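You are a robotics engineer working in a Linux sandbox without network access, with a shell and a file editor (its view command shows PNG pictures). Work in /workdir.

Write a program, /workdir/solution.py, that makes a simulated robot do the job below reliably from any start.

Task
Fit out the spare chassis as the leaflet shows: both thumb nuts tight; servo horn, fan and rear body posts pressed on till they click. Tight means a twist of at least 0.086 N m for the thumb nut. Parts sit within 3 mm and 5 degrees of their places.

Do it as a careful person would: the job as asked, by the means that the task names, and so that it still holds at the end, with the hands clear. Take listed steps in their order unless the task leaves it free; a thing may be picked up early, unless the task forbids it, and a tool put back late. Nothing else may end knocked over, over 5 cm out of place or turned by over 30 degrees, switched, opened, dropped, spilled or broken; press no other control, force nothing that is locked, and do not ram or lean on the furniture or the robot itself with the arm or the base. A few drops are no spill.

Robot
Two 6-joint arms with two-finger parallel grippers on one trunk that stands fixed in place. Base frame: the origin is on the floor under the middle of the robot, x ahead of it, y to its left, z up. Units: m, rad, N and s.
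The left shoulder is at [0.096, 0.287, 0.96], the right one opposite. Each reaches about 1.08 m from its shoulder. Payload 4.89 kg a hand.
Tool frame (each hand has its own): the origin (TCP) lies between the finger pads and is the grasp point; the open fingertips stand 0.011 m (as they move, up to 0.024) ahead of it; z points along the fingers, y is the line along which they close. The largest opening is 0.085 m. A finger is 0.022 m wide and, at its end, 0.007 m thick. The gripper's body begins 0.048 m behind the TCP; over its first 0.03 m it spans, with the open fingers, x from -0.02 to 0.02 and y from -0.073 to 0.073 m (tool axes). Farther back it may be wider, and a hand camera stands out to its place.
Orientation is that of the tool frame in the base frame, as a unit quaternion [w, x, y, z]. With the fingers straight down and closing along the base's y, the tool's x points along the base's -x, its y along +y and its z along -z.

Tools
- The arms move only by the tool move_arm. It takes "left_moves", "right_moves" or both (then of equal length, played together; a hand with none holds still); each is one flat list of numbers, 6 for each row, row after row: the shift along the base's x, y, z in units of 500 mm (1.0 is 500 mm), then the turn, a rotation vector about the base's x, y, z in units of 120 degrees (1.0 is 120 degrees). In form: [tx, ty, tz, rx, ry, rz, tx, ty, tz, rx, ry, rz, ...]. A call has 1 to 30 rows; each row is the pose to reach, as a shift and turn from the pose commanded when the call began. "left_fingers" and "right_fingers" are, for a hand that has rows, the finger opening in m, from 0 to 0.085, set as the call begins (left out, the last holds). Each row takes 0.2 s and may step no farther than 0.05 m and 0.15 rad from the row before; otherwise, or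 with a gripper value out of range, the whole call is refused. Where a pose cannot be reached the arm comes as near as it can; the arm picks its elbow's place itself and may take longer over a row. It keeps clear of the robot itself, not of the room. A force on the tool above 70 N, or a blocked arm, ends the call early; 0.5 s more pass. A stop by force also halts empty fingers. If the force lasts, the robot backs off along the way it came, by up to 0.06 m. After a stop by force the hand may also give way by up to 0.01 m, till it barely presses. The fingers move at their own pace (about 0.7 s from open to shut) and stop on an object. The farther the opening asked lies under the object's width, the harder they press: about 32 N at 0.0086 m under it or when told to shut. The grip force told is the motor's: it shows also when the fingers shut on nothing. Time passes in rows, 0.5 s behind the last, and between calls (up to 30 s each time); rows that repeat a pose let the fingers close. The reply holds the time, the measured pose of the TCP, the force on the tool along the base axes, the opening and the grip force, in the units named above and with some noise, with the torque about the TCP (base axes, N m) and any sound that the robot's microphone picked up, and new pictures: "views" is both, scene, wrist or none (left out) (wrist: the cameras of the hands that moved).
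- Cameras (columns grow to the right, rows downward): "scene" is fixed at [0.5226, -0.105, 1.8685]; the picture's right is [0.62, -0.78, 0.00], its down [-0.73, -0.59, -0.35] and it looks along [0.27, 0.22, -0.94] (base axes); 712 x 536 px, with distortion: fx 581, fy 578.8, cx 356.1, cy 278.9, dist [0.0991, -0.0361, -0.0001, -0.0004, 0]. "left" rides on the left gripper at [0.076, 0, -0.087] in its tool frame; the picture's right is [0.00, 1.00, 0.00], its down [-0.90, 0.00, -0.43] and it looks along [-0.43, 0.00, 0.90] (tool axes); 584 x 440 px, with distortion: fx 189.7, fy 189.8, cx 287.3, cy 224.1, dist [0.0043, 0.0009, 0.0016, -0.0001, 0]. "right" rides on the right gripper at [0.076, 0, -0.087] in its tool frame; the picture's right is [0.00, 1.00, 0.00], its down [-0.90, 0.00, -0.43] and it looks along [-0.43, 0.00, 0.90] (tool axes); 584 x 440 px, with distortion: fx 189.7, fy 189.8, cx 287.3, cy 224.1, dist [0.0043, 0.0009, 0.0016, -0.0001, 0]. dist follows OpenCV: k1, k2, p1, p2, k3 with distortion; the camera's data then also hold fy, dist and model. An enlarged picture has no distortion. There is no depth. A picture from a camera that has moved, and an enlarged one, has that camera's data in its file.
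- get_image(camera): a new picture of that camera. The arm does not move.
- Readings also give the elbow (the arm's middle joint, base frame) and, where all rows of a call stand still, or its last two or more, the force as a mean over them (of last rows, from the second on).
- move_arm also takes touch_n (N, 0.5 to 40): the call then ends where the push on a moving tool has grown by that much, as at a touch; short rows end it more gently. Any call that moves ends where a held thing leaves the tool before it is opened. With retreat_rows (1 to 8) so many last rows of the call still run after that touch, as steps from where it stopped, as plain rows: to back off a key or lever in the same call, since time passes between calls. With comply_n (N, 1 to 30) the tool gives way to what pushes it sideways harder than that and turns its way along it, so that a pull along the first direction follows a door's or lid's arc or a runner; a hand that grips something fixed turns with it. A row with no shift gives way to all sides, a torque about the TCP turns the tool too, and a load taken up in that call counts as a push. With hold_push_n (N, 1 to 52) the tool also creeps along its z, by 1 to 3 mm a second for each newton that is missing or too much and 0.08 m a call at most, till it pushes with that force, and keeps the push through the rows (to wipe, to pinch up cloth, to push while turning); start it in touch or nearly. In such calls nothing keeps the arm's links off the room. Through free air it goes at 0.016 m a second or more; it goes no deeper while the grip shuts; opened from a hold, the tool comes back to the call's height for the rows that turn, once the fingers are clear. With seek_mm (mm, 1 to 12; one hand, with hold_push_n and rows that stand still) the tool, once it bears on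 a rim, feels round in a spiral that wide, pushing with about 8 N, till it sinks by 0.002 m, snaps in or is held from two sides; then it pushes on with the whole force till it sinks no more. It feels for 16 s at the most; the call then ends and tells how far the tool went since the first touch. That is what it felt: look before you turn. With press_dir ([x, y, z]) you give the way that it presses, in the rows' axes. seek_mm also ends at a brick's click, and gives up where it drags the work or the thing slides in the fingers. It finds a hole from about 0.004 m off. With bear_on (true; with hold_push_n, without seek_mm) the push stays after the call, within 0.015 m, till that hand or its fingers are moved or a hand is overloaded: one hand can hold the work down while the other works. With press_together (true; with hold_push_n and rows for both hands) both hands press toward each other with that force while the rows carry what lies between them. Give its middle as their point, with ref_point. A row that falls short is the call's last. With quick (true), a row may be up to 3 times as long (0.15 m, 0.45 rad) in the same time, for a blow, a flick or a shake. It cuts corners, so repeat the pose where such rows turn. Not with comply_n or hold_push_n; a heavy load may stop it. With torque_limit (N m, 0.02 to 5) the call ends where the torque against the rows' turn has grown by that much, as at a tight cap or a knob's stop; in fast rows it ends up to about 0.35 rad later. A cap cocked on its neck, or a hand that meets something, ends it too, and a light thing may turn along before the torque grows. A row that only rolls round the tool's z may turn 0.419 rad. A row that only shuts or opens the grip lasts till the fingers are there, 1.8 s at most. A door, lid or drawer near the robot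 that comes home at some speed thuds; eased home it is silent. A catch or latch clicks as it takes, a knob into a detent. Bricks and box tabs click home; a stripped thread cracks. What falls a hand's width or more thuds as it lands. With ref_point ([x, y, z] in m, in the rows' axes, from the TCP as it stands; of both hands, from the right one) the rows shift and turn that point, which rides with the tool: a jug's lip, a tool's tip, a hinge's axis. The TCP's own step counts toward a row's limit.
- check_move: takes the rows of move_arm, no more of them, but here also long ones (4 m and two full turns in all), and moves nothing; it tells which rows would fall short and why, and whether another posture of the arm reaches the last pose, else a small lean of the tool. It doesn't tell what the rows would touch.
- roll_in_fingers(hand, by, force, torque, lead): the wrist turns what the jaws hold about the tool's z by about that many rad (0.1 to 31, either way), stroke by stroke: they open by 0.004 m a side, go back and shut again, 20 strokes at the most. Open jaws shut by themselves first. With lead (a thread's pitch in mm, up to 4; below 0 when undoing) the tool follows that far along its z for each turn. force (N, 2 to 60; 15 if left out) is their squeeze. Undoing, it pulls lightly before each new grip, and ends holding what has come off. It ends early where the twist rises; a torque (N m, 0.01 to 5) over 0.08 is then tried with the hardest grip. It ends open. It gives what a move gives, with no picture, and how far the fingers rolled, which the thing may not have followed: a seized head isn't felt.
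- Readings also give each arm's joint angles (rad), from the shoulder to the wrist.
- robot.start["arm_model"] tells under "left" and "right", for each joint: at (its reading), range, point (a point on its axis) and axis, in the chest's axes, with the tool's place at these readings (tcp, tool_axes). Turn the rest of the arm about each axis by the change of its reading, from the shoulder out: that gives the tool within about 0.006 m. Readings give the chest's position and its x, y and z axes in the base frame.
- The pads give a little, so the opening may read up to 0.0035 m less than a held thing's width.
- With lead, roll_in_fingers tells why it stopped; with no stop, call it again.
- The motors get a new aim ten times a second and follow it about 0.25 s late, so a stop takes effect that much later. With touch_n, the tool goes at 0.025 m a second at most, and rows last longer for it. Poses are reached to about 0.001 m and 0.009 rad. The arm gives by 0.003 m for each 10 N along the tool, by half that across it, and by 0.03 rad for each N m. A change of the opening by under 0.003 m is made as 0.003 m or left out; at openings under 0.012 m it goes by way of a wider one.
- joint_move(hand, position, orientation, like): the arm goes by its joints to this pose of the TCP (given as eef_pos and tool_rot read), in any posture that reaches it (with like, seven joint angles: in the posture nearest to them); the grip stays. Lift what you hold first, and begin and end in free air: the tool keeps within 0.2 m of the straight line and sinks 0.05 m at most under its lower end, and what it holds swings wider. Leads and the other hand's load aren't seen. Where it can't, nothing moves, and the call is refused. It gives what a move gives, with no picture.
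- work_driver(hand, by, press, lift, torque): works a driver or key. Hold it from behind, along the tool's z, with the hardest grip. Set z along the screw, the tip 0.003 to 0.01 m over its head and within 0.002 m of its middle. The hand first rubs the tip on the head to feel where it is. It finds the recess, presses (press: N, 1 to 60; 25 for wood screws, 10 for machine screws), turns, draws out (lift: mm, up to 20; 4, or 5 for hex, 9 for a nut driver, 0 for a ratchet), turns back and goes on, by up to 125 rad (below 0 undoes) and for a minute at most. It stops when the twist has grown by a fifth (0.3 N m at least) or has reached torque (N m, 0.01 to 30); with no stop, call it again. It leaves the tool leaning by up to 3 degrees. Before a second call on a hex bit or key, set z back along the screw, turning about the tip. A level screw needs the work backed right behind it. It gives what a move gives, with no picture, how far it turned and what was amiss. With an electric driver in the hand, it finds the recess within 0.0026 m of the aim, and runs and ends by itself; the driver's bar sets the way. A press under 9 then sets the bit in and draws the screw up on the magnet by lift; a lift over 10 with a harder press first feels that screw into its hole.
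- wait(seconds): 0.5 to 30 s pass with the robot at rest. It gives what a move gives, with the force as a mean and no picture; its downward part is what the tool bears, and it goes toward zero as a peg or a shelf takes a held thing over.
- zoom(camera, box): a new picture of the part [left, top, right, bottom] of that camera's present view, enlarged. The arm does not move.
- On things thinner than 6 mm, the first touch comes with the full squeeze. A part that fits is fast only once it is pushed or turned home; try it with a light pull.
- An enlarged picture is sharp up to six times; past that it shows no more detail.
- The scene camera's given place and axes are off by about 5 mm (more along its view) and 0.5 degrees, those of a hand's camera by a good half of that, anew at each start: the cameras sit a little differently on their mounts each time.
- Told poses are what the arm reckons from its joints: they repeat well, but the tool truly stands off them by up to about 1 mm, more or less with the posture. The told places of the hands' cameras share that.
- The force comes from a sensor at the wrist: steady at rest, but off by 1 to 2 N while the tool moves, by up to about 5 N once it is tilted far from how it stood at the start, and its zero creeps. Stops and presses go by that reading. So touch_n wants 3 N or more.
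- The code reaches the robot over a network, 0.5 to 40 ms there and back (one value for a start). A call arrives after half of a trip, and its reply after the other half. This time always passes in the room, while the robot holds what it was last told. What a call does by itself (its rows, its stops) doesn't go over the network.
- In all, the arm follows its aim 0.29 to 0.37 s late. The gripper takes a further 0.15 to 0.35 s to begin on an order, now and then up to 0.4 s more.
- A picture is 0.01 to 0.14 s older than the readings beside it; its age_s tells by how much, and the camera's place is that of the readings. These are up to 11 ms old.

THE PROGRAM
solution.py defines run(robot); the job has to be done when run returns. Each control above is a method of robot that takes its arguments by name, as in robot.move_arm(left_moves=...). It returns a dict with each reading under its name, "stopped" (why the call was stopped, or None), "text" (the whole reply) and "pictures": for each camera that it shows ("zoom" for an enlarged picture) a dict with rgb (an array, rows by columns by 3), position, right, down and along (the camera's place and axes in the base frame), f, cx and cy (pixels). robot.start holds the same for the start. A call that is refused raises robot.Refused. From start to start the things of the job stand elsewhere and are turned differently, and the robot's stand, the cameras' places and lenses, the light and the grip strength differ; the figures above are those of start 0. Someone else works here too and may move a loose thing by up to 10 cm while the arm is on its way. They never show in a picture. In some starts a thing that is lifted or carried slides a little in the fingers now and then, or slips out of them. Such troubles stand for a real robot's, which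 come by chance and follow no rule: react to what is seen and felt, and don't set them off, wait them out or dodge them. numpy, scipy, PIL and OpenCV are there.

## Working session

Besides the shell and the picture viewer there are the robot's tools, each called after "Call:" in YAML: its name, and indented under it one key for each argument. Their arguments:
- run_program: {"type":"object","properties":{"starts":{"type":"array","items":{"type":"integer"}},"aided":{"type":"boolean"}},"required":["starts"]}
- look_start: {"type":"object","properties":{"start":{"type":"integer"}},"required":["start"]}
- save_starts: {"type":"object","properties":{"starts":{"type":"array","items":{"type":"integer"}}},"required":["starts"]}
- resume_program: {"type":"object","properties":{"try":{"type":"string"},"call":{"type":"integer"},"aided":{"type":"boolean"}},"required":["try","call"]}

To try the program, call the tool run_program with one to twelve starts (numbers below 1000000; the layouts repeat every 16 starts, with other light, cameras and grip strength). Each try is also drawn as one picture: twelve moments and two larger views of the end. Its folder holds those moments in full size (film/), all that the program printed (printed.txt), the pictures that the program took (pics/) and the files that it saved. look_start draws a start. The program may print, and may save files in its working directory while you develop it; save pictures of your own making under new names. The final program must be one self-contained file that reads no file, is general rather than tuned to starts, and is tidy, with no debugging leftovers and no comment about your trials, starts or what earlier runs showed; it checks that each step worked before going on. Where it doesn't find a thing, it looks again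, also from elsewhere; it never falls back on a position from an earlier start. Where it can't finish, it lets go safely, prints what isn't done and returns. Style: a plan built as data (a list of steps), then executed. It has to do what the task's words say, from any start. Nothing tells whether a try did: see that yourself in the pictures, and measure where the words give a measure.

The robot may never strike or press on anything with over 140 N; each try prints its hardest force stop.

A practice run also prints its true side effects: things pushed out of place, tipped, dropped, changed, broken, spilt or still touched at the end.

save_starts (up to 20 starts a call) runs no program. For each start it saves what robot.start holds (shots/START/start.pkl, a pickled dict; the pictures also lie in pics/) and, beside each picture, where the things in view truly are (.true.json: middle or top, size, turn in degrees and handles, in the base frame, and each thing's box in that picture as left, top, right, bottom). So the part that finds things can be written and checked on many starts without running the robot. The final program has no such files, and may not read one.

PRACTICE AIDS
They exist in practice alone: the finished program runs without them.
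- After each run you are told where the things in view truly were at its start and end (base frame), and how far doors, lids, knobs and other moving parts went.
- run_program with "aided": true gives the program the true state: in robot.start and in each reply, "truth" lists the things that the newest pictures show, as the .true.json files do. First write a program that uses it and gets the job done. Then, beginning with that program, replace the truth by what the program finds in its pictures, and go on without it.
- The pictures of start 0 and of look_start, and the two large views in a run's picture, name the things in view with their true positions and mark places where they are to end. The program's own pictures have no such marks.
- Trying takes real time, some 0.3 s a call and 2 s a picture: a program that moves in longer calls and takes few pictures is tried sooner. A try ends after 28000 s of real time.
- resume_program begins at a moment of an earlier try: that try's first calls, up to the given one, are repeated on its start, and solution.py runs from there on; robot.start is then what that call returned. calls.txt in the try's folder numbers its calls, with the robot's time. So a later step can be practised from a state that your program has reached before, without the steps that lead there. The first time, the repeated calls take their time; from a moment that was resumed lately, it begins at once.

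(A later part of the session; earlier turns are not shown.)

```bash
cd /workdir && cat src/40_arm.py src/50_plan.py
```

```text
# ---------------------------------------------------------------------------- the arms

DOWN = np.diag([-1.0, 1.0, -1.0])
CAMERA = make_pose((0.0763, 0, -0.0865), np.array([[0, 1, 0], [-0.9029, 0, -0.4298], [-0.4298, 0, 0.9029]]).T)
UPPER_ARM, FOREARM, SIDE_OFFSET, WRIST_LINK, TOOL_LENGTH = 0.425, 0.392, 0.134, 0.1, 0.242
MAX_STRETCH, MAX_ROLL = 0.806, 168 * DEG
WIDE_OPEN = 0.085


def tool_turn(yaw, lean=0.0):
    """Fingers down, camera looking towards this yaw; a positive lean lifts the camera's side."""
    return spin(yaw) @ turn([0, lean, 0]) @ DOWN


class Arm:
    """One arm with its hand and camera."""

    def __init__(self, robot, name, readings):
        self.robot, self.name, self.readings = robot, name, readings
        self.side = 1 if name == "left" else -1
        chest = make_pose(readings["chest position"], np.array(readings["chest axes"]).T)
        self.base = apply(chest, np.array(readings["arm_model"][name]["point"][0]))
        self.offset = np.zeros(3)
        self.aim, self.trust = self.pose, 0
        self.clicked = False
        self.lens = readings["pictures"][name]
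        self.mount_error = np.eye(4)
        self.mat_rgb = mat_colour(self.lens["rgb"], MAT_RGB / 2)

    @property
    def pose(self):
        w, x, y, z = self.readings[self.name + "_tool_rot"]
        return make_pose(self.readings[self.name + "_eef_pos"] - self.offset, Rotation.from_quat([x, y, z, w]).as_matrix())

    @property
    def width(self):
        return self.readings[self.name + "_gripper_width"]

    @property
    def force(self):
        return np.array(self.readings[self.name + "_wrist_force"])

    @property
    def twist(self):
        """The torque against a clockwise turn, seen from above."""
        return self.readings[self.name + "_moment"][2]

    def posture(self, poses):
        """Stretch of the two long links, wrist roll, and points along wrist and forearm."""
        along = poses[..., :3, 2]
        wrist = poses[..., :3, 3] - TOOL_LENGTH * along - self.base
        radius = np.maximum(np.hypot(wrist[..., 0], wrist[..., 1]), SIDE_OFFSET)
        heading = np.arctan2(wrist[..., 1], wrist[..., 0]) + self.side * np.arcsin(SIDE_OFFSET / radius)
        outward = np.stack([np.cos(heading), np.sin(heading), 0 * heading], -1)
        across = np.cross(UP, outward)
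        link = unit(np.cross(along, across))
        bend = wrist - WRIST_LINK * link
        roll = np.arctan2((link * poses[..., :3, 1]).sum(-1), -(link * poses[..., :3, 0]).sum(-1))
        end = bend + self.side * SIDE_OFFSET * across
        joints = np.stack([wrist, bend, (bend + end) / 2, end, 0.92 * end + 0.012 * UP, 0.84 * end + 0.024 * UP], -2)
        return np.linalg.norm(end, axis=-1), roll, joints + self.base

    def reaches(self, poses):
        stretch, roll, _ = self.posture(poses)
        return (stretch < MAX_STRETCH) & (stretch > 0.3) & (abs(roll) < MAX_ROLL)

    def call(self, control, **arguments):
        try:
            reply = getattr(self.robot, control)(**arguments)
        except self.robot.Refused as refusal:
            raise Trouble(f"the robot refused a call ({refusal})") from refusal
        self.readings.update(reply)
        self.clicked |= any(line.startswith("heard") and ("snap" in line or "click" in line)
                            for line in reply["text"].splitlines())
        return reply.get("stopped")

    def path(self, start, end, stride):
        """Poses from start to end, turning the way round that the wrist allows."""
        leans = [swing(-UP, pose[:3, 2]) for pose in (start, end)]
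        yaws = [turn_vector(lean.T @ pose[:3, :3] @ DOWN)[2] for lean, pose in zip(leans, (start, end))]
        first, last = map(turn_vector, leans)
        shift, short = end[:3, 3] - start[:3, 3], (yaws[1] - yaws[0] + np.pi) % (2 * np.pi) - np.pi
        for yaw in (short, short - np.copysign(2 * np.pi, short)):
            angle = np.hypot(yaw, np.linalg.norm(last - first))
            count = int(max(np.linalg.norm(shift) / stride, angle / 0.125)) + 1
            poses = np.array([make_pose(start[:3, 3] + share * shift,
                                        turn(first + share * (last - first)) @ spin(yaws[0] + share * yaw) @ DOWN)
                              for share in np.linspace(0, 1, count + 1)])
            if abs(np.diff(self.posture(poses)[1])).max() < np.pi:
                break
        return list(poses[1:])

    def move(self, *goals, stride=0.045, **options):
        """Goes through the goals in turn; tells why it was stopped, if it was."""
        poses = []
        for goal in goals:
            poses += self.path(poses[-1] if poses else self.aim, goal, stride)
        return self.play(poses, **options)

    def roll(self, angle, opening, shift=np.zeros(3), **options):
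        """Sets the fingers, then turns the hand clockwise about its own axis."""
        shares = np.linspace(0, 1, int(abs(angle) / 0.39) + 2)
        return self.play([shifted(self.aim @ make_pose(rotation=spin(angle * share)), shift * share) for share in shares],
                         opening, **options)

    def play(self, poses, opening=None, **options):
        """Sends poses to the robot, one to a row."""
        if opening is not None:
            options[self.name + "_fingers"] = float(np.clip(opening, 0, WIDE_OPEN))
        while poses:
            turns = np.array([turn_vector(pose[:3, :3] @ self.aim[:3, :3].T) for pose in poses[:30]])
            count = max(1, np.cumprod(np.linalg.norm(turns, axis=1) < 2.8).sum())
            shifts = np.array(poses[:count])[:, :3, 3] - self.aim[:3, 3]
            rows = np.c_[shifts / 0.5, turns[:count] / (120 * DEG)]
            stopped = self.call("move_arm", **{self.name + "_moves": rows.ravel().tolist()}, **options)
            self.follow_aim(poses[:count], stopped, "hold_push_n" in options)
            poses = poses[count:]
            if stopped:
                return stopped
        return None

    def follow_aim(self, rows, stopped, pushed):
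        """Keeps track of the commanded pose, which the joints' friction scatters the readings round."""
        span = rows[-1][:3, 3] - self.aim[:3, 3]
        self.aim = rows[-1]
        if stopped:
            self.aim = shifted(self.aim, unit(span) * (unit(span) @ (self.pose - self.aim)[:3, 3]))
        if pushed or np.greater(difference(self.aim, self.pose), (0.002, 0.02)).any():
            self.lose_aim()
        elif not stopped and np.linalg.norm(span) > 0.012:
            self.trust = min(self.trust + 1, 6)
            error = turn_vector(self.pose[:3, :3] @ self.aim[:3, :3].T)
            self.aim = make_pose(self.aim[:3, 3] + (self.pose - self.aim)[:3, 3] / self.trust,
                                 turn(error / self.trust) @ self.aim[:3, :3])

    def lose_aim(self):
        self.aim, self.trust = self.pose, 0

    def travel(self, *goals, **options):
        """A move through free air, which has to arrive."""
        goals = [goal for goal, after in zip(goals, goals[1:]) if sum(difference(goal, after)) > 1e-4] + [goals[-1]]
        stopped = self.move(*goals, **options)
        if not stopped and difference(self.pose, goals[-1])[0] > 0.004:
            stopped = self.move(goals[-1])
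        if stopped or difference(self.pose, goals[-1])[0] > 0.004:
            raise Trouble(f"the {self.name} arm did not arrive ({stopped})")

    def lower(self, height, touch=4.0):
        """Sinks straight down to this height of the TCP; tells whether it touched something first."""
        return self.move(raised(self.aim, height - self.pose[2, 3]), stride=3 * MM, touch_n=touch)

    def set_fingers(self, opening):
        self.play([self.aim] * 2, opening)

    def press(self, push, **options):
        return self.play([self.aim] * 4, hold_push_n=push, press_dir=[0, 0, -1], **options)

    def look(self, points, most=6.0):
        """An enlarged picture that takes in these points."""
        self.call("wait", seconds=0.5)
        height, width = self.lens["rgb"].shape[:2]
        seen = apply(inverse(self.pose @ CAMERA @ self.mount_error), points)
        pixels = self.lens["f"] * seen[:, :2] / np.maximum(seen[:, 2:], 0.02) + [self.lens["cx"], self.lens["cy"]]
        size = np.array([width, height])
        pixels = np.clip(pixels, 0, size)
        box = size * min(1.0, max((np.ptp(pixels, axis=0) / size).max(), 1 / most))
        corner = np.clip((pixels.min(0) + pixels.max(0) - box) / 2, 0, size - box)
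        self.call("zoom", camera=self.name, box=[int(value) for value in np.r_[corner, corner + box]])
        view = View(self.readings["pictures"]["zoom"], self)
        drift = self.pose[:3, 3] - view.hand[:3, 3]
        self.offset, self.aim = self.offset + drift, shifted(self.aim, -drift)
        return view


# ---------------------------------------------------------------------------- planning grasps

MAP_CORNER, MAP_SHAPE = np.array([0.25, -0.85]), (1150, 1900)
SIDE_ROOM = ((1, 2.0), (2, 0.8), (3, 0.3), (5, 0.0))  # millimetres left beside the fingers, and their cost
CARRY_HEIGHT = TABLE + 0.085


def cells(points, size=1):
    index = ((points[..., :2] - MAP_CORNER) / (size * MM) + 0.5).astype(np.int32)
    return tuple(np.clip(index[..., axis], 0, MAP_SHAPE[axis] // size - 1) for axis in (0, 1))


def disc(radius):
    return (np.hypot(*np.mgrid[-radius:radius + 1, -radius:radius + 1]) <= radius + 0.3).astype(np.uint8)


@lru_cache(maxsize=64)
def hand_points(gap_mm):
    """Points on the fingertips' corners, all over the fingers, and on the rest of the hand."""
    fingers = finger_model(gap_mm * MM)
    tips = np.concatenate([solid.corners for solid in fingers if solid.exact])
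    slim = [solid.surface((2 if solid.corners[:, 2].max() > fingertip(gap_mm * MM) - 0.02 else 4) * MM) for solid in fingers]
    return tips[tips[:, 2] > 0][::2], np.concatenate(slim), np.concatenate([solid.surface(7 * MM) for solid in HAND_BODY])


class Relief:
    """The height of everything on the table, a cell to the millimetre."""

    def __init__(self, known, clutter):
        heights = np.kron(clutter, np.ones((10, 10), np.float32))
        for model, pose in known:
            for solid in model:
                if solid.has_body:
                    self.add(heights, solid, pose)
        self.widened = {room: cv2.dilate(heights, disc(room)) for room, _ in SIDE_ROOM}
        self.coarse = heights.reshape(-1, 10, MAP_SHAPE[1] // 10, 10).max((1, 3))
        self.for_travel = np.maximum(cv2.dilate(self.coarse, disc(1)), TABLE + 0.033)
        self.for_links = [(cv2.dilate(self.coarse, disc(radius)), below) for radius, below in ((4, 0.068), (7, 0.045))]

    @staticmethod
    def add(heights, solid, pose):
        rows, columns = cells(apply(pose, solid.corners))
        window = np.s_[rows.min():rows.max() + 1, columns.min():columns.max() + 1]
        places = np.moveaxis(np.mgrid[window], 0, -1) * MM + MAP_CORNER - pose[:2, 3]
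        normals = solid.planes[:, :3] @ pose[:3, :3].T
        slopes = np.where(abs(normals[:, 2]) < 1e-4, 1e-4, normals[:, 2])
        levels = (0.2 * MM - solid.planes[:, 3] - places @ normals[:, :2].T) / slopes + pose[2, 3]
        top, bottom = levels[..., slopes > 0].min(-1), levels[..., slopes < 0].max(-1)
        heights[window] = np.maximum(heights[window], np.where(top > bottom, top, 0))

    def ground(self, points):
        return self.widened[5][cells(points)]

    def above(self, points, room, margin=1.2 * MM):
        return (points[..., 2] > self.widened[room][cells(points)] + margin).all(-1)

    def links_clear(self, arm, poses):
        joints = arm.posture(poses)[2]
        return np.all([(joints[..., 2] > heights[cells(joints, 10)] + below).all(-1)
                       for heights, below in self.for_links], 0)

    def free(self, arm, poses, points):
        """At which poses the arm may travel, given points on its hand and load."""
        carried = points @ poses[:, :3, :3].swapaxes(1, 2) + poses[:, None, :3, 3]
        return ((carried[..., 2] > self.for_travel[cells(carried, 10)] + 0.012).all(1)
                & self.links_clear(arm, poses) & arm.reaches(poses))

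    def crowding(self, pose, *gaps):
        """What it costs to have the hand here with these openings; infinite where it would touch."""
        points = [hand_points(round(gap / MM)) for gap in gaps]
        fingers = apply(pose, np.concatenate([part[1] for part in points]))
        if not self.above(apply(pose, points[0][2]), 5, 4 * MM):
            return np.inf
        cost = next((cost for room, cost in SIDE_ROOM[::-1] if self.above(fingers, room)), np.inf)
        return cost + 0.3 * (not self.above(fingers, 1, 2.4 * MM))


@lru_cache(maxsize=None)
def grasps_of(kind):
    """The ways to hold a part: poses of the TCP in its frame, widths, costs and families."""
    poses, widths, costs, families = [], [], [], []
    for axis, middle, size in kind.grips:
        middle, size = np.array(middle) * MM, np.array(size) * MM
        patch = grid(size / 2 * (np.arange(3) != axis), np.where(np.arange(3) == axis, 1, 17))
        area = np.prod(np.delete(size, axis))
        full_area = np.prod(np.minimum(np.delete(size, axis), (22 * MM, 14 * MM)))
        for sign in BOTH[:2 if len(kind.symmetries) == 1 else 1]:
            for angle in np.arange(-180, 180, 7.5) * DEG:
                closing = np.eye(3)[axis] * sign
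                along = turn(closing * angle) @ -UP
                rotation = np.c_[np.cross(closing, along), closing, along]
                across, _, deep = (patch @ rotation).T
                for depth in np.arange(deep.min() + 4 * MM, min(deep.max() + 5 * MM, deep.min() + 0.04), 1.0 * MM):
                    for aside in np.array([0, 4, -4, 8, -8, 12, -12, 16, -16]) * MM:
                        outside = np.maximum(np.c_[abs(across - aside) - 5.9 * MM, deep - depth + 5 * MM], 0)
                        touched = (np.linalg.norm(outside, axis=1) < 5 * MM) & (deep > depth - 36 * MM)
                        hold = np.sqrt(touched.mean() * area / full_area)
                        if hold > 0.52:
                            off_centre = np.linalg.norm(patch[touched].mean(0)[:2])
                            tcp = middle + aside * rotation[:, 0] + (depth - fingertip(size[axis])) * along
                            poses.append(make_pose(tcp, rotation))
                            widths.append(size[axis])
                            costs.append(5 * max(0.0, 1 - hold) + 120 * off_centre + 20 * abs(aside) + 8 * size[axis])
                            families.append(hash((axis, sign, angle)))
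    return tuple(map(np.array, (poses, widths, costs, families)))


def lean_of(poses):
    return np.arccos(np.clip(-poses[..., 2, 2], -1, 1))


class Station:
    """The cost of having an arm's hand at a part, for every grasp and every pose the part may have."""

    def __init__(self, arm, relief, kind, grasps, poses, pose_costs, spares, lean_limit, lean_cost, lift):
        self.relief, self.spares = relief, spares
        self.poses = np.array(poses)
        self.grasps, self.widths = (column[grasps] for column in grasps_of(kind)[:2])
        axes = np.einsum("pk,gkj->gpj", self.poses[:, 2, :3], self.grasps[:, :3, :3])
        self.bounds = np.full(axes.shape[:2], np.inf)
        index = np.nonzero((-axes[..., 2] > np.cos(lean_limit)) & (abs(axes[..., 1]) < 0.45))
        hands = self.poses[index[1]] @ self.grasps[index[0]]
        lifted = hands.copy()
        lifted[:, 2, 3] += lift
        fit = arm.reaches(hands) & arm.reaches(lifted) & relief.links_clear(arm, hands)
        for width in np.unique(self.widths):
            chosen = fit & (self.widths[index[0]] == width)
            tips = hand_points(round(width / MM))[0] @ hands[chosen, :3, :3].swapaxes(1, 2) + hands[chosen, None, :3, 3]
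            fit[chosen] = relief.above(tips, 1)
        stretch, roll, _ = arm.posture(hands)
        costs = (lean_cost * lean_of(hands) / DEG + 30 * np.maximum(stretch - 0.775, 0) + 0.1 * abs(roll) ** 2 / 2
                 + np.broadcast_to(pose_costs, len(poses))[index[1]])
        self.bounds[index] = np.where(fit, costs, np.inf)

    def best(self, grasp):
        """Cost, pose of the part and opening of the fingers for the best way to use a grasp here."""
        best, width = (np.inf, None, None), self.widths[grasp]
        for option in np.argsort(self.bounds[grasp])[:40]:
            for spare, cost in self.spares:
                cost += self.bounds[grasp, option]
                if cost < best[0] and width + spare <= WIDE_OPEN:
                    cost += self.relief.crowding(self.poses[option] @ self.grasps[grasp], width, width + spare)
                    if cost < best[0]:
                        best = (cost, self.poses[option], width + spare)
        return best


@dataclass
class Route:
    """How one arm takes a part from one pose to another."""
    cost: float
    arm: Arm
    family: int
    grasp: np.ndarray
    width: float
    source: np.ndarray
    opening: float
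    target: np.ndarray
    release: float


def clears_part(kind, grasp, width):
    points = hand_points(round(width / MM) + 2)
    points = apply(grasp, np.concatenate(points[1:]))
    points = points[(abs(points - kind.middle) < kind.size / 2 + MM).all(1)]
    return not any(solid.contains(points, 0.7 * MM).any() for solid in kind.model if solid.has_body)


def best_route(arm, relief, part, targets, target_costs, lean_limit, lean_cost, lift):
    """The cheapest grasp that serves both where a part is and at one of the targets, or None."""
    kind = part.kind
    poses, widths, costs, families = grasps_of(kind)
    costs = costs + 0.8 * sum(families == family for family in part.failed_grasps)
    sources = [part.pose @ make_pose(rotation=symmetry) for symmetry in kind.symmetries]
    spares = ((12 * MM, 0.0), (8 * MM, 0.3), (5 * MM, 0.8))

    def source_station(grasps):
        return Station(arm, relief, kind, grasps, sources, 0, spares, 62 * DEG, 0.01, 0.08)

    upright = np.array(targets)[:, 2, :3]
    usable = np.flatnonzero((poses[:, :3, 2] @ np.unique(upright.round(3), axis=0).T).min(1) < -np.cos(lean_limit))
    bounds = source_station(usable).bounds.min(1) + costs[usable]
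    usable = usable[np.argsort(bounds)[:np.isfinite(bounds).sum()]]
    if len(targets) > 100:
        shortlist = {}
        for grasp in usable:
            members = shortlist.setdefault(families[grasp], [])
            if len(members) < 5 and clears_part(kind, poses[grasp], widths[grasp]):
                members.append(grasp)
        usable = np.array([grasp for members in shortlist.values() for grasp in members], int)
    if not len(usable):
        return None
    source = source_station(usable)
    target = Station(arm, relief, kind, usable, targets, target_costs, ((8 * MM, 0.0), (4 * MM, 0.1)),
                     lean_limit, lean_cost, lift)
    bounds = costs[usable] + source.bounds.min(1) + target.bounds.min(1)
    best = None
    for index in np.argsort(bounds)[:600]:
        grasp = usable[index]
        if bounds[index] >= (best.cost - 0.05 if best else np.inf):
            break
        if clears_part(kind, poses[grasp], widths[grasp]):
            take = source.best(index)
            leave = target.best(index) if take[1] is not None else take
            cost = costs[grasp] + take[0] + leave[0]
            if cost < (best.cost if best else np.inf):
                best = Route(cost, arm, families[grasp], poses[grasp], widths[grasp], *take[1:], *leave[1:])
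    return best


def thinned(points):
    return points[np.unique((points / (8 * MM)).round(), axis=0, return_index=True)[1]]


def way_to(arm, relief, goal, points):
    """Poses to pass on a free way to a goal: straight up, across, and straight down."""
    ends = []
    for pose in (arm.aim, goal):
        column = np.array([raised(pose, height) for height in np.arange(0, 0.2, 0.01)])
        usable = max(1, np.cumprod(arm.reaches(column)).sum())
        free = np.flatnonzero(relief.free(arm, column, points)[:usable])
        ends.append(column[free[0] if len(free) else usable - 1])
    lowest = min(max(end[2, 3] for end in ends), TABLE + 0.125)
    for pull in (0, 0.06, 0.14, 0.24):
        for level in (lowest, *(TABLE + np.array([0.125, 0.15, 0.18, 0.22, 0.3]))):
            over = [shifted(end, unit((arm.base - end[:3, 3]) * [1, 1, 0]) * pull + UP * max(0.0, level - end[2, 3]))
                    for end in ends]
            stops = [ends[0], *over, ends[1]]
            poses = np.array([pose for start, end in zip(stops, stops[1:]) for pose in arm.path(start, end, 0.012)])
            away = np.min([np.linalg.norm(poses[:, :3, 3] - end[:3, 3], axis=1) for end in ends], 0) > 0.006
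            if not away.any() or relief.free(arm, poses[away], points).all():
                return stops + [goal]
    raise Trouble(f"the {arm.name} arm has no free way")


def viewpoints(arm, relief, point, baseline, nearest):
    """Two poses of the hand, side by side, that look at a point from near by; or None."""
    heading = np.arctan2(*(point - arm.base)[1::-1])
    hand = thinned(np.concatenate(hand_points(85)[1:]))
    for lean in np.array([0, -12, -24, -36, -48]) * DEG:
        for distance in nearest + np.array([0, 0.03, 0.07]):
            for yaw in heading + np.array([0, 30, -30]) * DEG:
                rotation = tool_turn(yaw, lean)
                pair = np.array([make_pose(point - rotation @ (0.005, 0, distance) + s * 0.045 * baseline, rotation)
                                 for s in BOTH])
                if relief.free(arm, pair, hand).all():
                    return pair
    return None
```

```bash
cd /workdir && cat src/60_bench.py
```

```text
# ---------------------------------------------------------------------------- the plan

@dataclass
class Step:
    """One part to fit: its place on the chassis (mm, degrees) and how it is made fast.

    entry is how far above its place it first meets what takes it, and proud how far above it
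    may stand when the fingers let go; it then slides, or is screwed, the rest of the way. A part
    that sits on another names that one's kind as its base, and its place is in that one's frame.
    A nut's yaw is where the fingers begin each stroke, so as to pass the shock absorber.
    """
    name: str
    kind: Kind
    position: tuple
    entry: float
    fastening: str = "rest"
    yaw: float = 0.0
    base: Kind = CHASSIS
    proud: float = 0.0

    @property
    def place(self):
        return make_pose(np.array(self.position) * MM, spin(self.yaw * DEG))


PLAN = [
    Step("steering servo", SERVO, (-66.1, 45, 3), 12),
    Step("servo horn", HORN, (-10, 0, 36.5), 4.5, "click", base=SERVO),
    Step("speed control", CONTROL, (32.2, 45, 3), 4),
    Step("receiver", RECEIVER, (-15, 45, 3), 4),
    Step("fan", FAN, (0, 0, 18), 3, "click", base=CONTROL),
    Step("front battery pack", PACK, (-36.2, -46.5, 3), 4),
    Step("rear battery pack", PACK, (36.2, -46.5, 3), 4),
    Step("battery strap", STRAP, (0, -46.5, 26), 12),
    Step("front thumb nut", NUT, (-81.1, -46.5, 28.5), 9.5, "screw", yaw=18, proud=5),
    Step("rear thumb nut", NUT, (81.1, -46.5, 28.5), 9.5, "screw", yaw=50, proud=5),
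    Step("foam bumper", BUMPER, (-179.1, 0, 3), 69, "slide", proud=9),
    Step("bumper plate", PLATE, (-174.1, 0, 25), 47, yaw=90),
    Step("motor side body post", POST, (158.2, 27, 44), 10, "click"),
    Step("battery side body post", POST, (158.2, -27, 44), 10, "click"),
]
SEARCH_ORDER = [CHASSIS, WIDE_STAND, NARROW_STAND, BUMPER, PACK, PACK, STRAP, PLATE, SERVO, CONTROL, RECEIVER,
                FAN, HORN, POST, POST, NUT, NUT]


# ---------------------------------------------------------------------------- what is where

@dataclass(eq=False)
class Thing:
    """pose is None while it is not known; step is set once it is in its place, held while it is in a hand."""
    kind: Kind
    pose: np.ndarray = None
    step: Step = None
    held: np.ndarray = None
    failed_grasps: list = field(default_factory=list)

    @property
    def middle(self):
        return apply(self.pose, self.kind.middle)

    def box(self, margin):
        """Points round the thing, for framing a picture."""
        return (apply(self.pose, self.kind.corners)[:, None] + grid((margin, margin, 0), (2, 2, 1))).reshape(-1, 3)

    def is_near(self, other):
        return np.linalg.norm(self.middle - other.middle) < self.kind.radius + other.kind.radius + 0.05

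    def off_by(self, place):
        """Distance and angle from a place, whichever way round the thing may sit there."""
        if self.kind.symmetries is ROUND:
            return difference(self.pose, place)[0], tilt_of(inverse(place) @ self.pose)
        return min((difference(self.pose, place @ make_pose(rotation=symmetry)) for symmetry in self.kind.symmetries),
                   key=lambda gap: gap[1])


def tipped(kind, rests, tips):
    """Poses that touch the table at upright resting poses, tipped in each of these ways."""
    return [rest @ make_pose(-UP * (kind.corners @ tip[2]).min(), tip) for rest in rests for tip in tips]


def cheapest(routes):
    return min(filter(None, routes), key=lambda route: route.cost, default=None)


class Bench:
    """The things on the table, as last seen."""

    def __init__(self):
        self.things = [Thing(kind) for kind in SEARCH_ORDER]
        self.chassis = self.things[0]
        self.mat = None
        self.clutter = np.full(np.array(MAP_SHAPE) // 10, TABLE, np.float32)

    def known(self, *without, near=None):
        """Placed models, from the lowest up; with near, only those about that thing."""
        things = [thing for thing in self.things
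                  if thing.pose is not None and thing not in without and (near is None or thing.is_near(near))]
        things.sort(key=lambda thing: (bool(thing.kind.grips), thing.pose[2, 3]))
        return [(thing.kind.model, thing.pose) for thing in things]

    def relief(self, *without):
        return Relief(self.known(*without), self.clutter)

    def on_table(self, place, margin=0.0):
        return cv2.pointPolygonTest(self.mat, (float(place[0]), float(place[1])), True) > margin

    def base_of(self, step):
        return next(thing for thing in self.things if thing.kind is step.base)

    def place_of(self, step):
        return self.base_of(step).pose @ step.place

    def riders(self, base):
        """The parts that have been fitted on a thing."""
        return [thing for thing in self.things if thing.step and (base is self.chassis or thing.step.base is base.kind)]

    def move(self, thing, pose):
        for rider in self.riders(thing):
            rider.pose = pose @ inverse(thing.pose) @ rider.pose
        thing.pose = pose

    def matches(self, thing, views, tumbled=False):
        """Where views show something like this thing, best first: quality and pose."""
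        kind, unsure = thing.kind, [thing] + self.riders(thing)
        largest = 0.07 if kind.grips else 1 if kind is CHASSIS else 0.12
        evidence = [Evidence(view, self.known(*unsure), largest) for view in views]
        places = likely_places(kind, evidence, self.on_table, self.relief(*unsure).ground)
        return search(kind, evidence, places[:5 if tumbled else 12], tumbled)

    def map_mat(self, views):
        places = []
        for view in views:
            teal = cv2.erode((view.colours[LABELS["mat"]] > 0.5).astype(np.uint8), np.ones((7, 7), np.uint8))
            places.append(view.on_plane(np.argwhere(teal)[::7, ::-1], TABLE)[:, :2])
        self.mat = cv2.convexHull(np.concatenate(places).astype(np.float32))

    def map_clutter(self, views):
        """Takes all the back of the table for a wall where no view shows it free."""
        places = np.moveaxis(np.indices(self.clutter.shape), 0, -1) * 10 * MM + MAP_CORNER + 5 * MM
        places = np.dstack([places, np.full(self.clutter.shape, TABLE)])
        free = places[..., 0] < BACK_OF_TABLE + 0.04
        for view in views:
            pixels = view.project(places)
            columns, rows = np.moveaxis(np.clip(pixels, 0, view.size - 1).astype(int), -1, 0)
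            free |= view.shows(pixels) & ~Evidence(view, self.known(), 0.07).clutter[rows, columns]
        self.clutter[:] = np.where(free, TABLE, TABLE + 0.35)

    def resting_places(self, relief, kind, arms, towards):
        """Poses, upright on the bare mat, where one of the arms can take a part with the fingers straight down."""
        spots = grid((0.16, 0.5, 0), (17, 51, 1)) + [0.78, 0.15, TABLE]
        spots = spots[[self.on_table(spot, kind.radius * 0.6 + 0.025) for spot in spots]]
        hands = np.array([make_pose(spot, DOWN) for spot in spots])
        spots = spots[np.min([arm.posture(hands)[0] for arm in arms], 0) < 0.76]
        footprint = grid((*kind.size[:2] / 2 + 0.022, 0), (13, 13, 1)) + kind.middle * [1, 1, 0]
        poses = []
        for rotation in turns_about_z(24):
            bare = spots[(relief.coarse[cells(spots[:, None] + footprint @ rotation.T, 10)] < TABLE + MM).all(1)]
            chosen = []
            for spot in bare[np.argsort(np.linalg.norm(bare - towards, axis=1))]:
                if len(chosen) < 14 and all(np.linalg.norm(spot - other) > 0.07 for other in chosen):
                    chosen.append(spot)
            poses += [make_pose(spot, rotation) for spot in chosen]
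        return poses

    def place_aside(self, arm, part):
        """The nearest free spot where a held part can be put down just as it hangs in the hand."""
        relief, pose = self.relief(part), arm.pose @ part.held
        tip = levelled(pose, TABLE)[:3, :3].T @ pose[:3, :3]
        targets = tipped(part.kind, self.resting_places(relief, part.kind, [arm], pose[:3, 3]), [tip])
        for target in sorted(targets, key=lambda target: np.dot(difference(target, pose), (1, 0.1))):
            hand = raised(target @ inverse(part.held), 0.01)
            if arm.reaches(hand) and relief.links_clear(arm, hand) and relief.crowding(hand, arm.width + 8 * MM) < np.inf:
                return target
        raise Trouble(f"there is no room to put the {part.kind.name} down")

    def route(self, arms, part, step):
        """The best way on for a part, and whether it leads to the part's place or to a stop on the mat."""
        kind, relief, place = part.kind, self.relief(part), self.place_of(step)
        places = [place @ make_pose(UP * step.proud * MM, symmetry) for symmetry in kind.symmetries]
        lean_limit = (50 if kind is POST else 16) * DEG
        lift = max(CARRY_HEIGHT - place[2, 3], (step.entry + 15) * MM)

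        def direct(thing):
            return cheapest(best_route(arm, relief, thing, places, 0, lean_limit, 0.1, lift) for arm in arms)

        route = direct(part)
        if route:
            return route, True
        above = make_pose(place[:3, 3] + UP * lift, DOWN)
        finishers = [arm for arm in arms if arm.posture(above)[0] < MAX_STRETCH] or arms
        rests = self.resting_places(relief, kind, finishers, (part.middle + place[:3, 3]) / 2)
        tilts = (0,) if tilt_of(part.pose) < 45 * DEG else (0, 15, 30) if tilt_of(part.pose) < 115 * DEG else (0, 15, 30, 90)
        for tilt in (88,) if kind is POST else tilts:
            tips = [turn(axis * s * tilt * DEG) for axis in np.eye(3)[:2] for s in BOTH][:4 if tilt else 1]
            for _ in range(3):
                targets = tipped(kind, rests, tips)
                costs = [2 * np.linalg.norm(target[:3, 3] - place[:3, 3]) for target in targets]
                route = targets and cheapest(best_route(arm, relief, part, targets, costs, 62 * DEG, 0.02, 0.09)
                                             for arm in arms)
                if not route:
                    break
                if (tilt and kind is not POST) or direct(Thing(kind, route.target)):
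                    return route, False
                rests = [rest for rest in rests if difference(rest, route.target)[0] > 0.04]
        raise Trouble(f"there is no way to take the {kind.name}")
```

```bash
cd /workdir && cat src/70_job.py
```

```text
# ---------------------------------------------------------------------------- doing the job

PARKING = {"right": make_pose((0.55, -0.5, 1.1), DOWN), "left": make_pose((0.55, 0.6, 1.1), DOWN)}
OVERVIEW = (("right", -0.22), ("left", 0.15), ("left", 0.52))
ATTEMPTS = 7
SQUEEZE = 9 * MM
SLIPS = [(slide * MM, swung * DEG) for slide in (0, 4) for swung in (0, 8, -8)]
PUSHES = (10, 16, 22, 30)
STROKE, MOST_STROKES = 68 * DEG, 60
NUT_LOOSE, NUT_LIGHT, NUT_FIRM = 22 * MM, 12 * MM, 0.0
SNUG, TIGHT_ENOUGH, TIGHT = 0.05, 0.11, 0.15


def round_about(point, reach):
    return grid((reach, reach, 0), (2, 2, 1)) + point


class Job:
    """The arms, what they know of the bench, and the moves that every step is made of."""

    def __init__(self, robot):
        self.readings = dict(robot.start)
        self.arms = {name: Arm(robot, name, self.readings) for name in PARKING}
        self.bench = Bench()
        self.active = None
        self.grip_width = 0.0
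        self.chassis_lost = False

    # ------------------------------------------------------------------------ getting about

    def go(self, arm, goal, opening=None, load=None):
        """Takes a hand to a pose by a free way, with the other arm parked."""
        if self.active not in (None, arm):
            self.park()
        self.active = arm
        gaps = {round(gap / MM) for gap in (arm.width, opening) if gap is not None}
        points = [part for gap in gaps for part in hand_points(gap)[1:]]
        if load:
            points += [apply(load.held, solid.surface(7 * MM)) for solid in load.kind.model if solid.has_body]
        way = way_to(arm, self.bench.relief(load), goal, thinned(np.concatenate(points)))
        if opening is not None and way[0][2, 3] > arm.aim[2, 3] + MM:
            arm.travel(way[0])
        arm.travel(*way, opening=opening)

    def park(self):
        if self.active:
            self.go(self.active, PARKING[self.active.name])
        self.active = None

    # ------------------------------------------------------------------------ looking

    def calibrate(self, arm):
        """Finds how the hand's camera sits, from its own finger pads."""
        views = []
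        for opening in (0.06, 0.025):
            arm.set_fingers(opening)
            pads = np.concatenate([solid.corners for solid in finger_model(opening) if solid.exact])
            views.append(arm.look(apply(arm.pose, np.r_[pads + 8 * MM, pads - [8 * MM, 8 * MM, 0]])))
        arm.set_fingers(WIDE_OPEN)
        error, share = mount_error(views)
        if share < 0.7:
            raise Trouble(f"the {arm.name} camera does not show its fingers")
        arm.mount_error = error

    def overview(self, aside=0.0):
        """Pictures of the whole table."""
        views = []
        for name, y in OVERVIEW:
            arm = self.arms[name]
            self.go(arm, make_pose((0.816 - abs(aside) / 2, y + aside, 1.073), DOWN), WIDE_OPEN)
            if np.array_equal(arm.mount_error, np.eye(4)):
                self.calibrate(arm)
            views.append(arm.look(grid((0.27, 0.3, 0), (2, 2, 1)) + [0.84, y, TABLE]))
        return views

    def survey(self):
        """Finds the chassis and, roughly, every other thing on the table."""
        bench = self.bench
        for aside in (0.0, 0.06, -0.06):
            try:
                views = self.overview(aside)
            except Trouble as trouble:
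                print(f"Looking over the table: {trouble}.")
                continue
            bench.map_mat(views)
            for thing in bench.things:
                thing.pose = next((pose for _, pose in bench.matches(thing, views)), None)
            if bench.chassis.pose is not None and self.refit(bench.chassis, views, 6 * MM):
                bench.map_clutter(views)
                return
        raise Trouble("the chassis was not found")

    def views_of(self, point, frame, baseline=np.eye(3)[1], distance=0.10):
        """Two pictures of a point from different sides, each taking in the frame; none where no arm gets there."""
        relief = self.bench.relief()
        for arm in sorted(self.arms.values(), key=lambda arm: np.linalg.norm(arm.base - point) - 0.1 * (arm is self.active)):
            pair = viewpoints(arm, relief, point, baseline, distance)
            if pair is not None:
                views = []
                for pose in sorted(pair, key=lambda pose: difference(pose, arm.aim)[0]):
                    self.go(arm, pose, WIDE_OPEN)
                    views.append(arm.look(frame))
                return views
        return []

    def inspect(self, part):
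        """Looks at a part from near by to find just how it lies; tells whether it is there."""
        bench = self.bench
        longest = part.pose[:3, part.kind.size[:2].argmax()]
        baseline = unit(np.cross(UP, longest)) if abs(longest[2]) < 0.9 else np.eye(3)[1]
        views = self.views_of(part.middle, part.box(0.025), baseline)
        if not views:
            return False
        for thing in bench.things:
            if not thing.kind.grips and thing.pose is not None and thing.is_near(part):
                self.refit(thing, views, 3 * MM)
        evidence = [Evidence(view, bench.known(part)) for view in views]
        merit, pose = locate(part.kind, evidence, part.pose, bench.known(part, near=part), 0.012)
        if merit > 0.65:
            part.pose = pose
        return merit > 0.65

    def guesses(self, part):
        """Poses where a part may be, from ever wider searches."""
        bench, last = self.bench, part.pose
        spots = [apply(bench.chassis.pose, np.array([x, 0, 0.02])) for x in (-0.09, 0.09)]
        if last is not None:
            yield last
            spots.insert(0, apply(last, part.kind.middle))
        searches = spots[:-2] + [0.0] + spots[-2:] + [0.09, -0.09]
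        for where in searches:
            part.pose = None
            views = self.views_of(where, round_about(where, 0.13), distance=0.16) if np.ndim(where) else self.overview(where)
            if views:
                matches = bench.matches(part, views)
                if not matches or matches[0][0] < 0.5:
                    matches = sorted(matches + bench.matches(part, views, True), key=lambda match: -match[0])
                yield from (pose for quality, pose in matches[:2] if quality > 0.15)

    def find(self, part):
        """Makes sure where a loose part is, searching for it if need be."""
        for part.pose in self.guesses(part):
            if self.inspect(part):
                return
        part.pose = None
        raise Trouble(f"the {part.kind.name} was not found")

    def find_chassis(self):
        for aside in (0.0, 0.06, -0.06):
            views = self.overview(aside)
            for _, pose in self.bench.matches(self.bench.chassis, views)[:2]:
                self.bench.move(self.bench.chassis, pose)
                if self.refit(self.bench.chassis, views, 6 * MM):
                    self.chassis_lost = False
                    return
        raise Trouble("the chassis was not found")

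    def sight(self, view, thing):
        """A thing in a view, with what may hide it there."""
        return view, thing.kind.model, self.bench.known(thing, near=thing) + [(finger_model(view.width), view.hand)]

    def refit(self, thing, views, reach):
        """Follows a thing that stands flat on the table and may have shifted a little; tells whether it was seen."""
        pose, share = fit_edges([self.sight(view, thing) for view in views], thing.pose, (3, 3, 0.3, 0.05, 0.05, 0.5),
                                reach, levelled(thing.pose, TABLE))
        if share > 0.5:
            self.bench.move(thing, pose)
        return share > 0.5

    def follow_chassis(self, view):
        self.chassis_lost = not any(self.refit(self.bench.chassis, [view], reach * MM) for reach in (3, 8))
        if self.chassis_lost:
            raise Trouble("the chassis is not where it was")

    def follow_held(self, view, part):
        """Finds how the part sits in the fingers, where it may have slid or swung; tells whether it was seen."""
        part.pose = expected = view.hand @ part.held
        sights, axes = [self.sight(view, part)], view.hand[:3, :3]
        pose, share = fit_edges(sights, expected, (0.7, 0.2, 0.25, 0.2, 0.4, 0.3), 2 * MM, axes=axes)
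        pinch = apply(view.hand, UP * (fingertip(view.width) - 5 * MM))
        for slide, swung in SLIPS:
            start = make_pose(pinch - UP * slide, turn(axes[:, 1] * swung)) @ shifted(expected, -pinch)
            other = fit_edges(sights, start, (2, 0.2, 3, 0.2, 5, 0.3), axes=axes)
            if other[1] - 0.08 > share:
                pose, share = other[0], other[1] - 0.08
        if share > 0.4:
            part.pose, part.held = pose, inverse(view.hand) @ pose
        return share > 0.4

    # ------------------------------------------------------------------------ handling

    def pick(self, part, route):
        arm, kind = route.arm, part.kind
        part.pose = route.source
        hand = part.pose @ route.grasp
        back = unit(UP - hand[:3, 1] * hand[2, 1])
        self.go(arm, shifted(hand, back * 0.05), route.opening)
        view = arm.look(part.box(0.01))
        pose, share = fit_edges([self.sight(view, part)], part.pose, (2, 2, 0.2, 0.3, 0.3, 2))
        if share < 0.45:
            raise Trouble(f"the {kind.name} is no longer where it was")
        part.pose, hand = pose, pose @ route.grasp
        arm.travel(shifted(hand, back * 0.035))
        if arm.move(hand, stride=5 * MM, touch_n=4) and arm.pose[2, 3] > hand[2, 3] + 1.5 * MM:
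            raise Trouble(f"the fingers met something on the way to the {kind.name}")
        held = inverse(arm.pose) @ part.pose
        held[1, 3] = inverse(route.grasp)[1, 3]
        asked = max(0.0, route.width - kind.squash / 2 - SQUEEZE)
        arm.set_fingers(asked)
        if not max(asked + MM, route.width - kind.squash - 4 * MM) < arm.width < route.width + 2 * MM:
            arm.set_fingers(max(route.opening, arm.width + 5 * MM))
            raise Trouble(f"the fingers did not close on the {kind.name}")
        part.held, self.grip_width = held, arm.width
        arm.travel(raised(arm.aim, 0.015), stride=5 * MM)

    def still_held(self, arm):
        return arm.width > self.grip_width - 1.5 * MM

    def carry(self, arm, part, pose):
        """Brings a held part to a pose."""
        self.go(arm, pose @ inverse(part.held), load=part)
        if not self.still_held(arm):
            raise Trouble(f"the {part.kind.name} slipped out of the fingers")

    def let_go(self, arm, part, opening):
        part.pose, part.held = arm.pose @ part.held, None
        arm.set_fingers(opening)
        arm.travel(raised(arm.aim, 0.035), stride=0.015)

    def set_down(self, arm, part, target, opening):
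        """Leaves a part on the mat, to take it again another way."""
        self.carry(arm, part, raised(target, 0.03))
        self.follow_held(arm.look(apply(arm.pose @ part.held, part.kind.corners), 3), part)
        hand = target @ inverse(part.held)
        if arm.reaches(hand) and lean_of(hand) < 65 * DEG:
            arm.travel(raised(hand, 0.022))
        arm.lower(arm.pose[2, 3] - apply(arm.pose @ part.held, part.kind.corners)[:, 2].min() + TABLE - 3 * MM, 3)
        self.let_go(arm, part, opening)

    def line_up(self, arm, part, step, turned, first_height):
        """Brings a held part right over its place, looking at both on the way down."""
        bench, height = self.bench, (step.entry + 7) * MM
        self.carry(arm, part, raised(bench.place_of(step) @ turned, first_height))
        for _ in range(4):
            part.pose = arm.pose @ part.held
            view = arm.look(np.r_[part.box(0.004), round_about(bench.place_of(step)[:3, 3], 0.06)])
            if not (self.still_held(arm) and self.follow_held(view, part)):
                raise Trouble(f"the {part.kind.name} is not in the fingers as it was")
            self.follow_chassis(view)
            if step.base is not CHASSIS:
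                base = bench.base_of(step)
                base.pose = fit_edges([self.sight(view, base)], base.pose, (1, 1, 0.2, 0.2, 0.2, 1.5))[0]
            hand = bench.place_of(step) @ turned @ inverse(part.held)
            if not arm.reaches(hand) or bench.relief(part).crowding(raised(hand, (step.proud + 1.5) * MM), arm.width) == np.inf:
                raise Trouble(f"the fingers have no room as they now hold the {part.kind.name}")
            arm.travel(raised(hand, height))
            if np.less(difference(view.hand, raised(hand, height)), (0.004, 0.03)).all():
                return
        raise Trouble(f"the {part.kind.name} could not be lined up")

    def height_left(self, arm, part, step):
        return (arm.pose @ part.held)[2, 3] - self.bench.place_of(step)[2, 3]

    def seat(self, arm, part, step, feel):
        """Lowers a part into its place, feeling round for the way in if asked to; tells whether it went home."""
        def home():
            return arm.clicked if step.fastening == "click" else self.height_left(arm, part, step) < (step.proud + 1.8) * MM

        arm.clicked = False
        bottom = arm.pose[2, 3] - self.height_left(arm, part, step) + (step.proud if step.fastening == "slide" else -2) * MM
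        arm.lower(bottom)
        if feel and not home() and self.height_left(arm, part, step) > (step.entry - 2) * MM:
            arm.press(8, seek_mm=3)
        if step.fastening == "click":
            for push in PUSHES:
                if not home() and self.still_held(arm):
                    arm.press(push)
        elif not home():
            arm.lower(bottom, 9)
        return home()

    def put_in_place(self, part, route, step):
        arm, bench = route.arm, self.bench
        turned = make_pose(rotation=bench.place_of(step)[:3, :3].T @ route.target[:3, :3])
        height = max(CARRY_HEIGHT - bench.place_of(step)[2, 3], (step.entry + 15) * MM)
        for feel in (False, False, True, True):
            self.line_up(arm, part, step, turned, height)
            if self.seat(arm, part, step, feel):
                self.let_go(arm, part, route.release)
                return
            height = (step.entry + 7) * MM
            arm.travel(raised(arm.aim, height - self.height_left(arm, part, step) + 5 * MM), stride=5 * MM)
        raise Trouble(f"the {part.kind.name} does not go into its place")

    def confirm(self, part, step, height=0.0):
        """Checks in pictures that a part that was let go sits this far above its place."""
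        bench = self.bench

        def in_place():
            return np.less(part.off_by(raised(bench.place_of(step), height)), (2.2 * MM, 4 * DEG)).all()

        part.step, part.pose = step, levelled(part.pose, bench.place_of(step)[2, 3] + height)
        view = self.active.look(np.r_[part.box(0.004), round_about(part.middle, 0.05)])
        self.refit(bench.chassis, [view], 3 * MM)
        part.pose, share = fit_edges([self.sight(view, part)], part.pose, (1.5, 1.5, 0.3, 0.3, 0.3, 3))
        if not (share > 0.6 and in_place()) and not (self.inspect(part) and in_place()):
            part.step = None
            raise Trouble(f"the {part.kind.name} does not sit in its place")

    def mount(self, part, step):
        """Fetches a part, by way of the mat where one grasp will not do, and puts it in its place."""
        for _ in range(4):
            self.find(part)
            route, final = self.bench.route(list(self.arms.values()), part, step)
            part.failed_grasps.append(route.family)
            self.pick(part, route)
            if final:
                self.put_in_place(part, route, step)
                return self.confirm(part, step, step.proud * MM if step.fastening == "screw" else 0.0)
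            self.set_down(route.arm, part, route.target, route.release)
            part.failed_grasps.pop()
        raise Trouble(f"the {part.kind.name} could not be brought upright")

    # ------------------------------------------------------------------------ screwing

    def stroke_start(self, step, half_turn):
        return self.bench.place_of(step) @ make_pose(UP * (3.5 * MM + fingertip(NUT.size[1])), half_turn @ DOWN)

    def reach_for_nut(self, step):
        """Puts the open fingers round a nut on its stud; gives the arm and which way round its hand is."""
        def awkwardness(choice):
            arm, start = choice[0], self.stroke_start(step, choice[1])
            stretch, roll, _ = arm.posture(np.array([raised(start, 0.04), start @ make_pose(rotation=spin(STROKE))]))
            return abs(roll).max() + 100 * max(0.0, stretch.max() - 0.79) + 2 * (arm is not self.active)

        arm, half_turn = min(((arm, half_turn) for arm in self.arms.values() for half_turn in TWO_WAY), key=awkwardness)
        self.go(arm, raised(self.stroke_start(step, half_turn), 0.035), NUT_LOOSE + 4 * MM)
        self.follow_chassis(arm.look(round_about(self.bench.place_of(step)[:3, 3], 0.05)))
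        start = self.stroke_start(step, half_turn)
        arm.travel(raised(start, 0.02))
        if arm.move(start, stride=5 * MM, touch_n=4) and arm.pose[2, 3] > start[2, 3] + 2 * MM:
            raise Trouble("the fingers met something on the way to the nut")
        return arm, half_turn

    def firm_stroke(self, arm, idle):
        """Turns on in small steps with the full grip until the nut is tight; gives the greatest twist felt."""
        twists = []
        while len(twists) < 17 and max(twists, default=0.0) < TIGHT:
            arm.roll(STROKE / 17, NUT_FIRM)
            twists.append(arm.twist - idle)
        return max(twists)

    def tighten(self, nut, step):
        """Runs a nut down its stud stroke by stroke, then makes it tight."""
        arm, half_turn = self.reach_for_nut(step)
        start, idle_twists, snug = arm.aim, [], False
        for stroke in range(1, MOST_STROKES + 1):
            idle_force = arm.force
            idle_twists.append(arm.twist)
            if snug:
                twist = self.firm_stroke(arm, np.mean(idle_twists))
                tight, snug = twist > TIGHT_ENOUGH, twist > 1.5 * SNUG
            else:
                stopped = arm.roll(STROKE, NUT_LIGHT, torque_limit=0.09)
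                tight, snug = False, bool(stopped) or arm.twist - np.mean(idle_twists) > SNUG
            gripped = abs(arm.width - NUT.size[1]) < 2 * MM
            if tight or not gripped:
                arm.set_fingers(NUT_LOOSE)
                arm.travel(raised(arm.aim, 0.035), stride=0.015)
                self.confirm(nut, step)
                if tight and gripped:
                    return
                raise Trouble("the fingers lost the nut")
            start = shifted(start, (arm.force - idle_force) * [1, 1, 0] * 0.07 * MM)
            arm.roll(turn_vector(inverse(arm.aim) @ start)[2], NUT_LOOSE, (start - arm.aim)[:3, 3])
            if stroke % 12 == 0:
                self.follow_chassis(arm.look(round_about(self.bench.place_of(step)[:3, 3], 0.05)))
                start = self.stroke_start(step, half_turn)
        nut.step = None
        raise Trouble("the nut does not take the thread")

    # ------------------------------------------------------------------------ steps

    def recover(self, part):
        """Backs out of a move that went wrong, and puts down what is still in the hand."""
        arm = self.active
        if part.held is None:
            if arm and arm.width < WIDE_OPEN - 8 * MM:
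                arm.set_fingers(arm.width + 4 * MM)
        elif self.still_held(arm):
            self.set_down(arm, part, self.bench.place_aside(arm, part), arm.width + part.kind.squash + 10 * MM)
        else:
            part.pose, part.held = arm.pose @ part.held, None
            part.pose = raised(part.pose, self.bench.relief(part).ground(part.middle) - part.box(0)[:, 2].min())
            del part.failed_grasps[-1:]

    def carry_out(self, step):
        """Does one step of the plan, trying again where something goes wrong."""
        loose = [thing for thing in self.bench.things if thing.kind is step.kind and not thing.step]
        part = min(loose, key=lambda thing: thing.pose is None)
        for attempt in range(ATTEMPTS):
            try:
                if attempt:
                    self.recover(part)
                if self.chassis_lost:
                    self.find_chassis()
                if not part.step:
                    self.mount(part, step)
                if step.fastening == "screw":
                    self.tighten(part, step)
                return
            except Trouble as trouble:
                print(f"At the {step.name}: {trouble}.")
        raise Trouble(f"the {step.name} could not be fitted")

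    def finish(self):
        """Leaves the hands empty and clear."""
        for _ in range(3):
            try:
                for part in self.bench.things:
                    if part.held is not None:
                        self.recover(part)
                return self.park()
            except Trouble as trouble:
                print(f"Clearing the hands: {trouble}.")


def run(robot):
    job, steps = Job(robot), list(PLAN)
    try:
        job.survey()
        while steps:
            job.carry_out(steps[0])
            steps.pop(0)
    except Trouble as trouble:
        print(f"Stopped: {trouble}.")
    job.finish()
    print("Not done: " + ", ".join(step.name for step in steps) + "." if steps else "The chassis is fitted out.")
```

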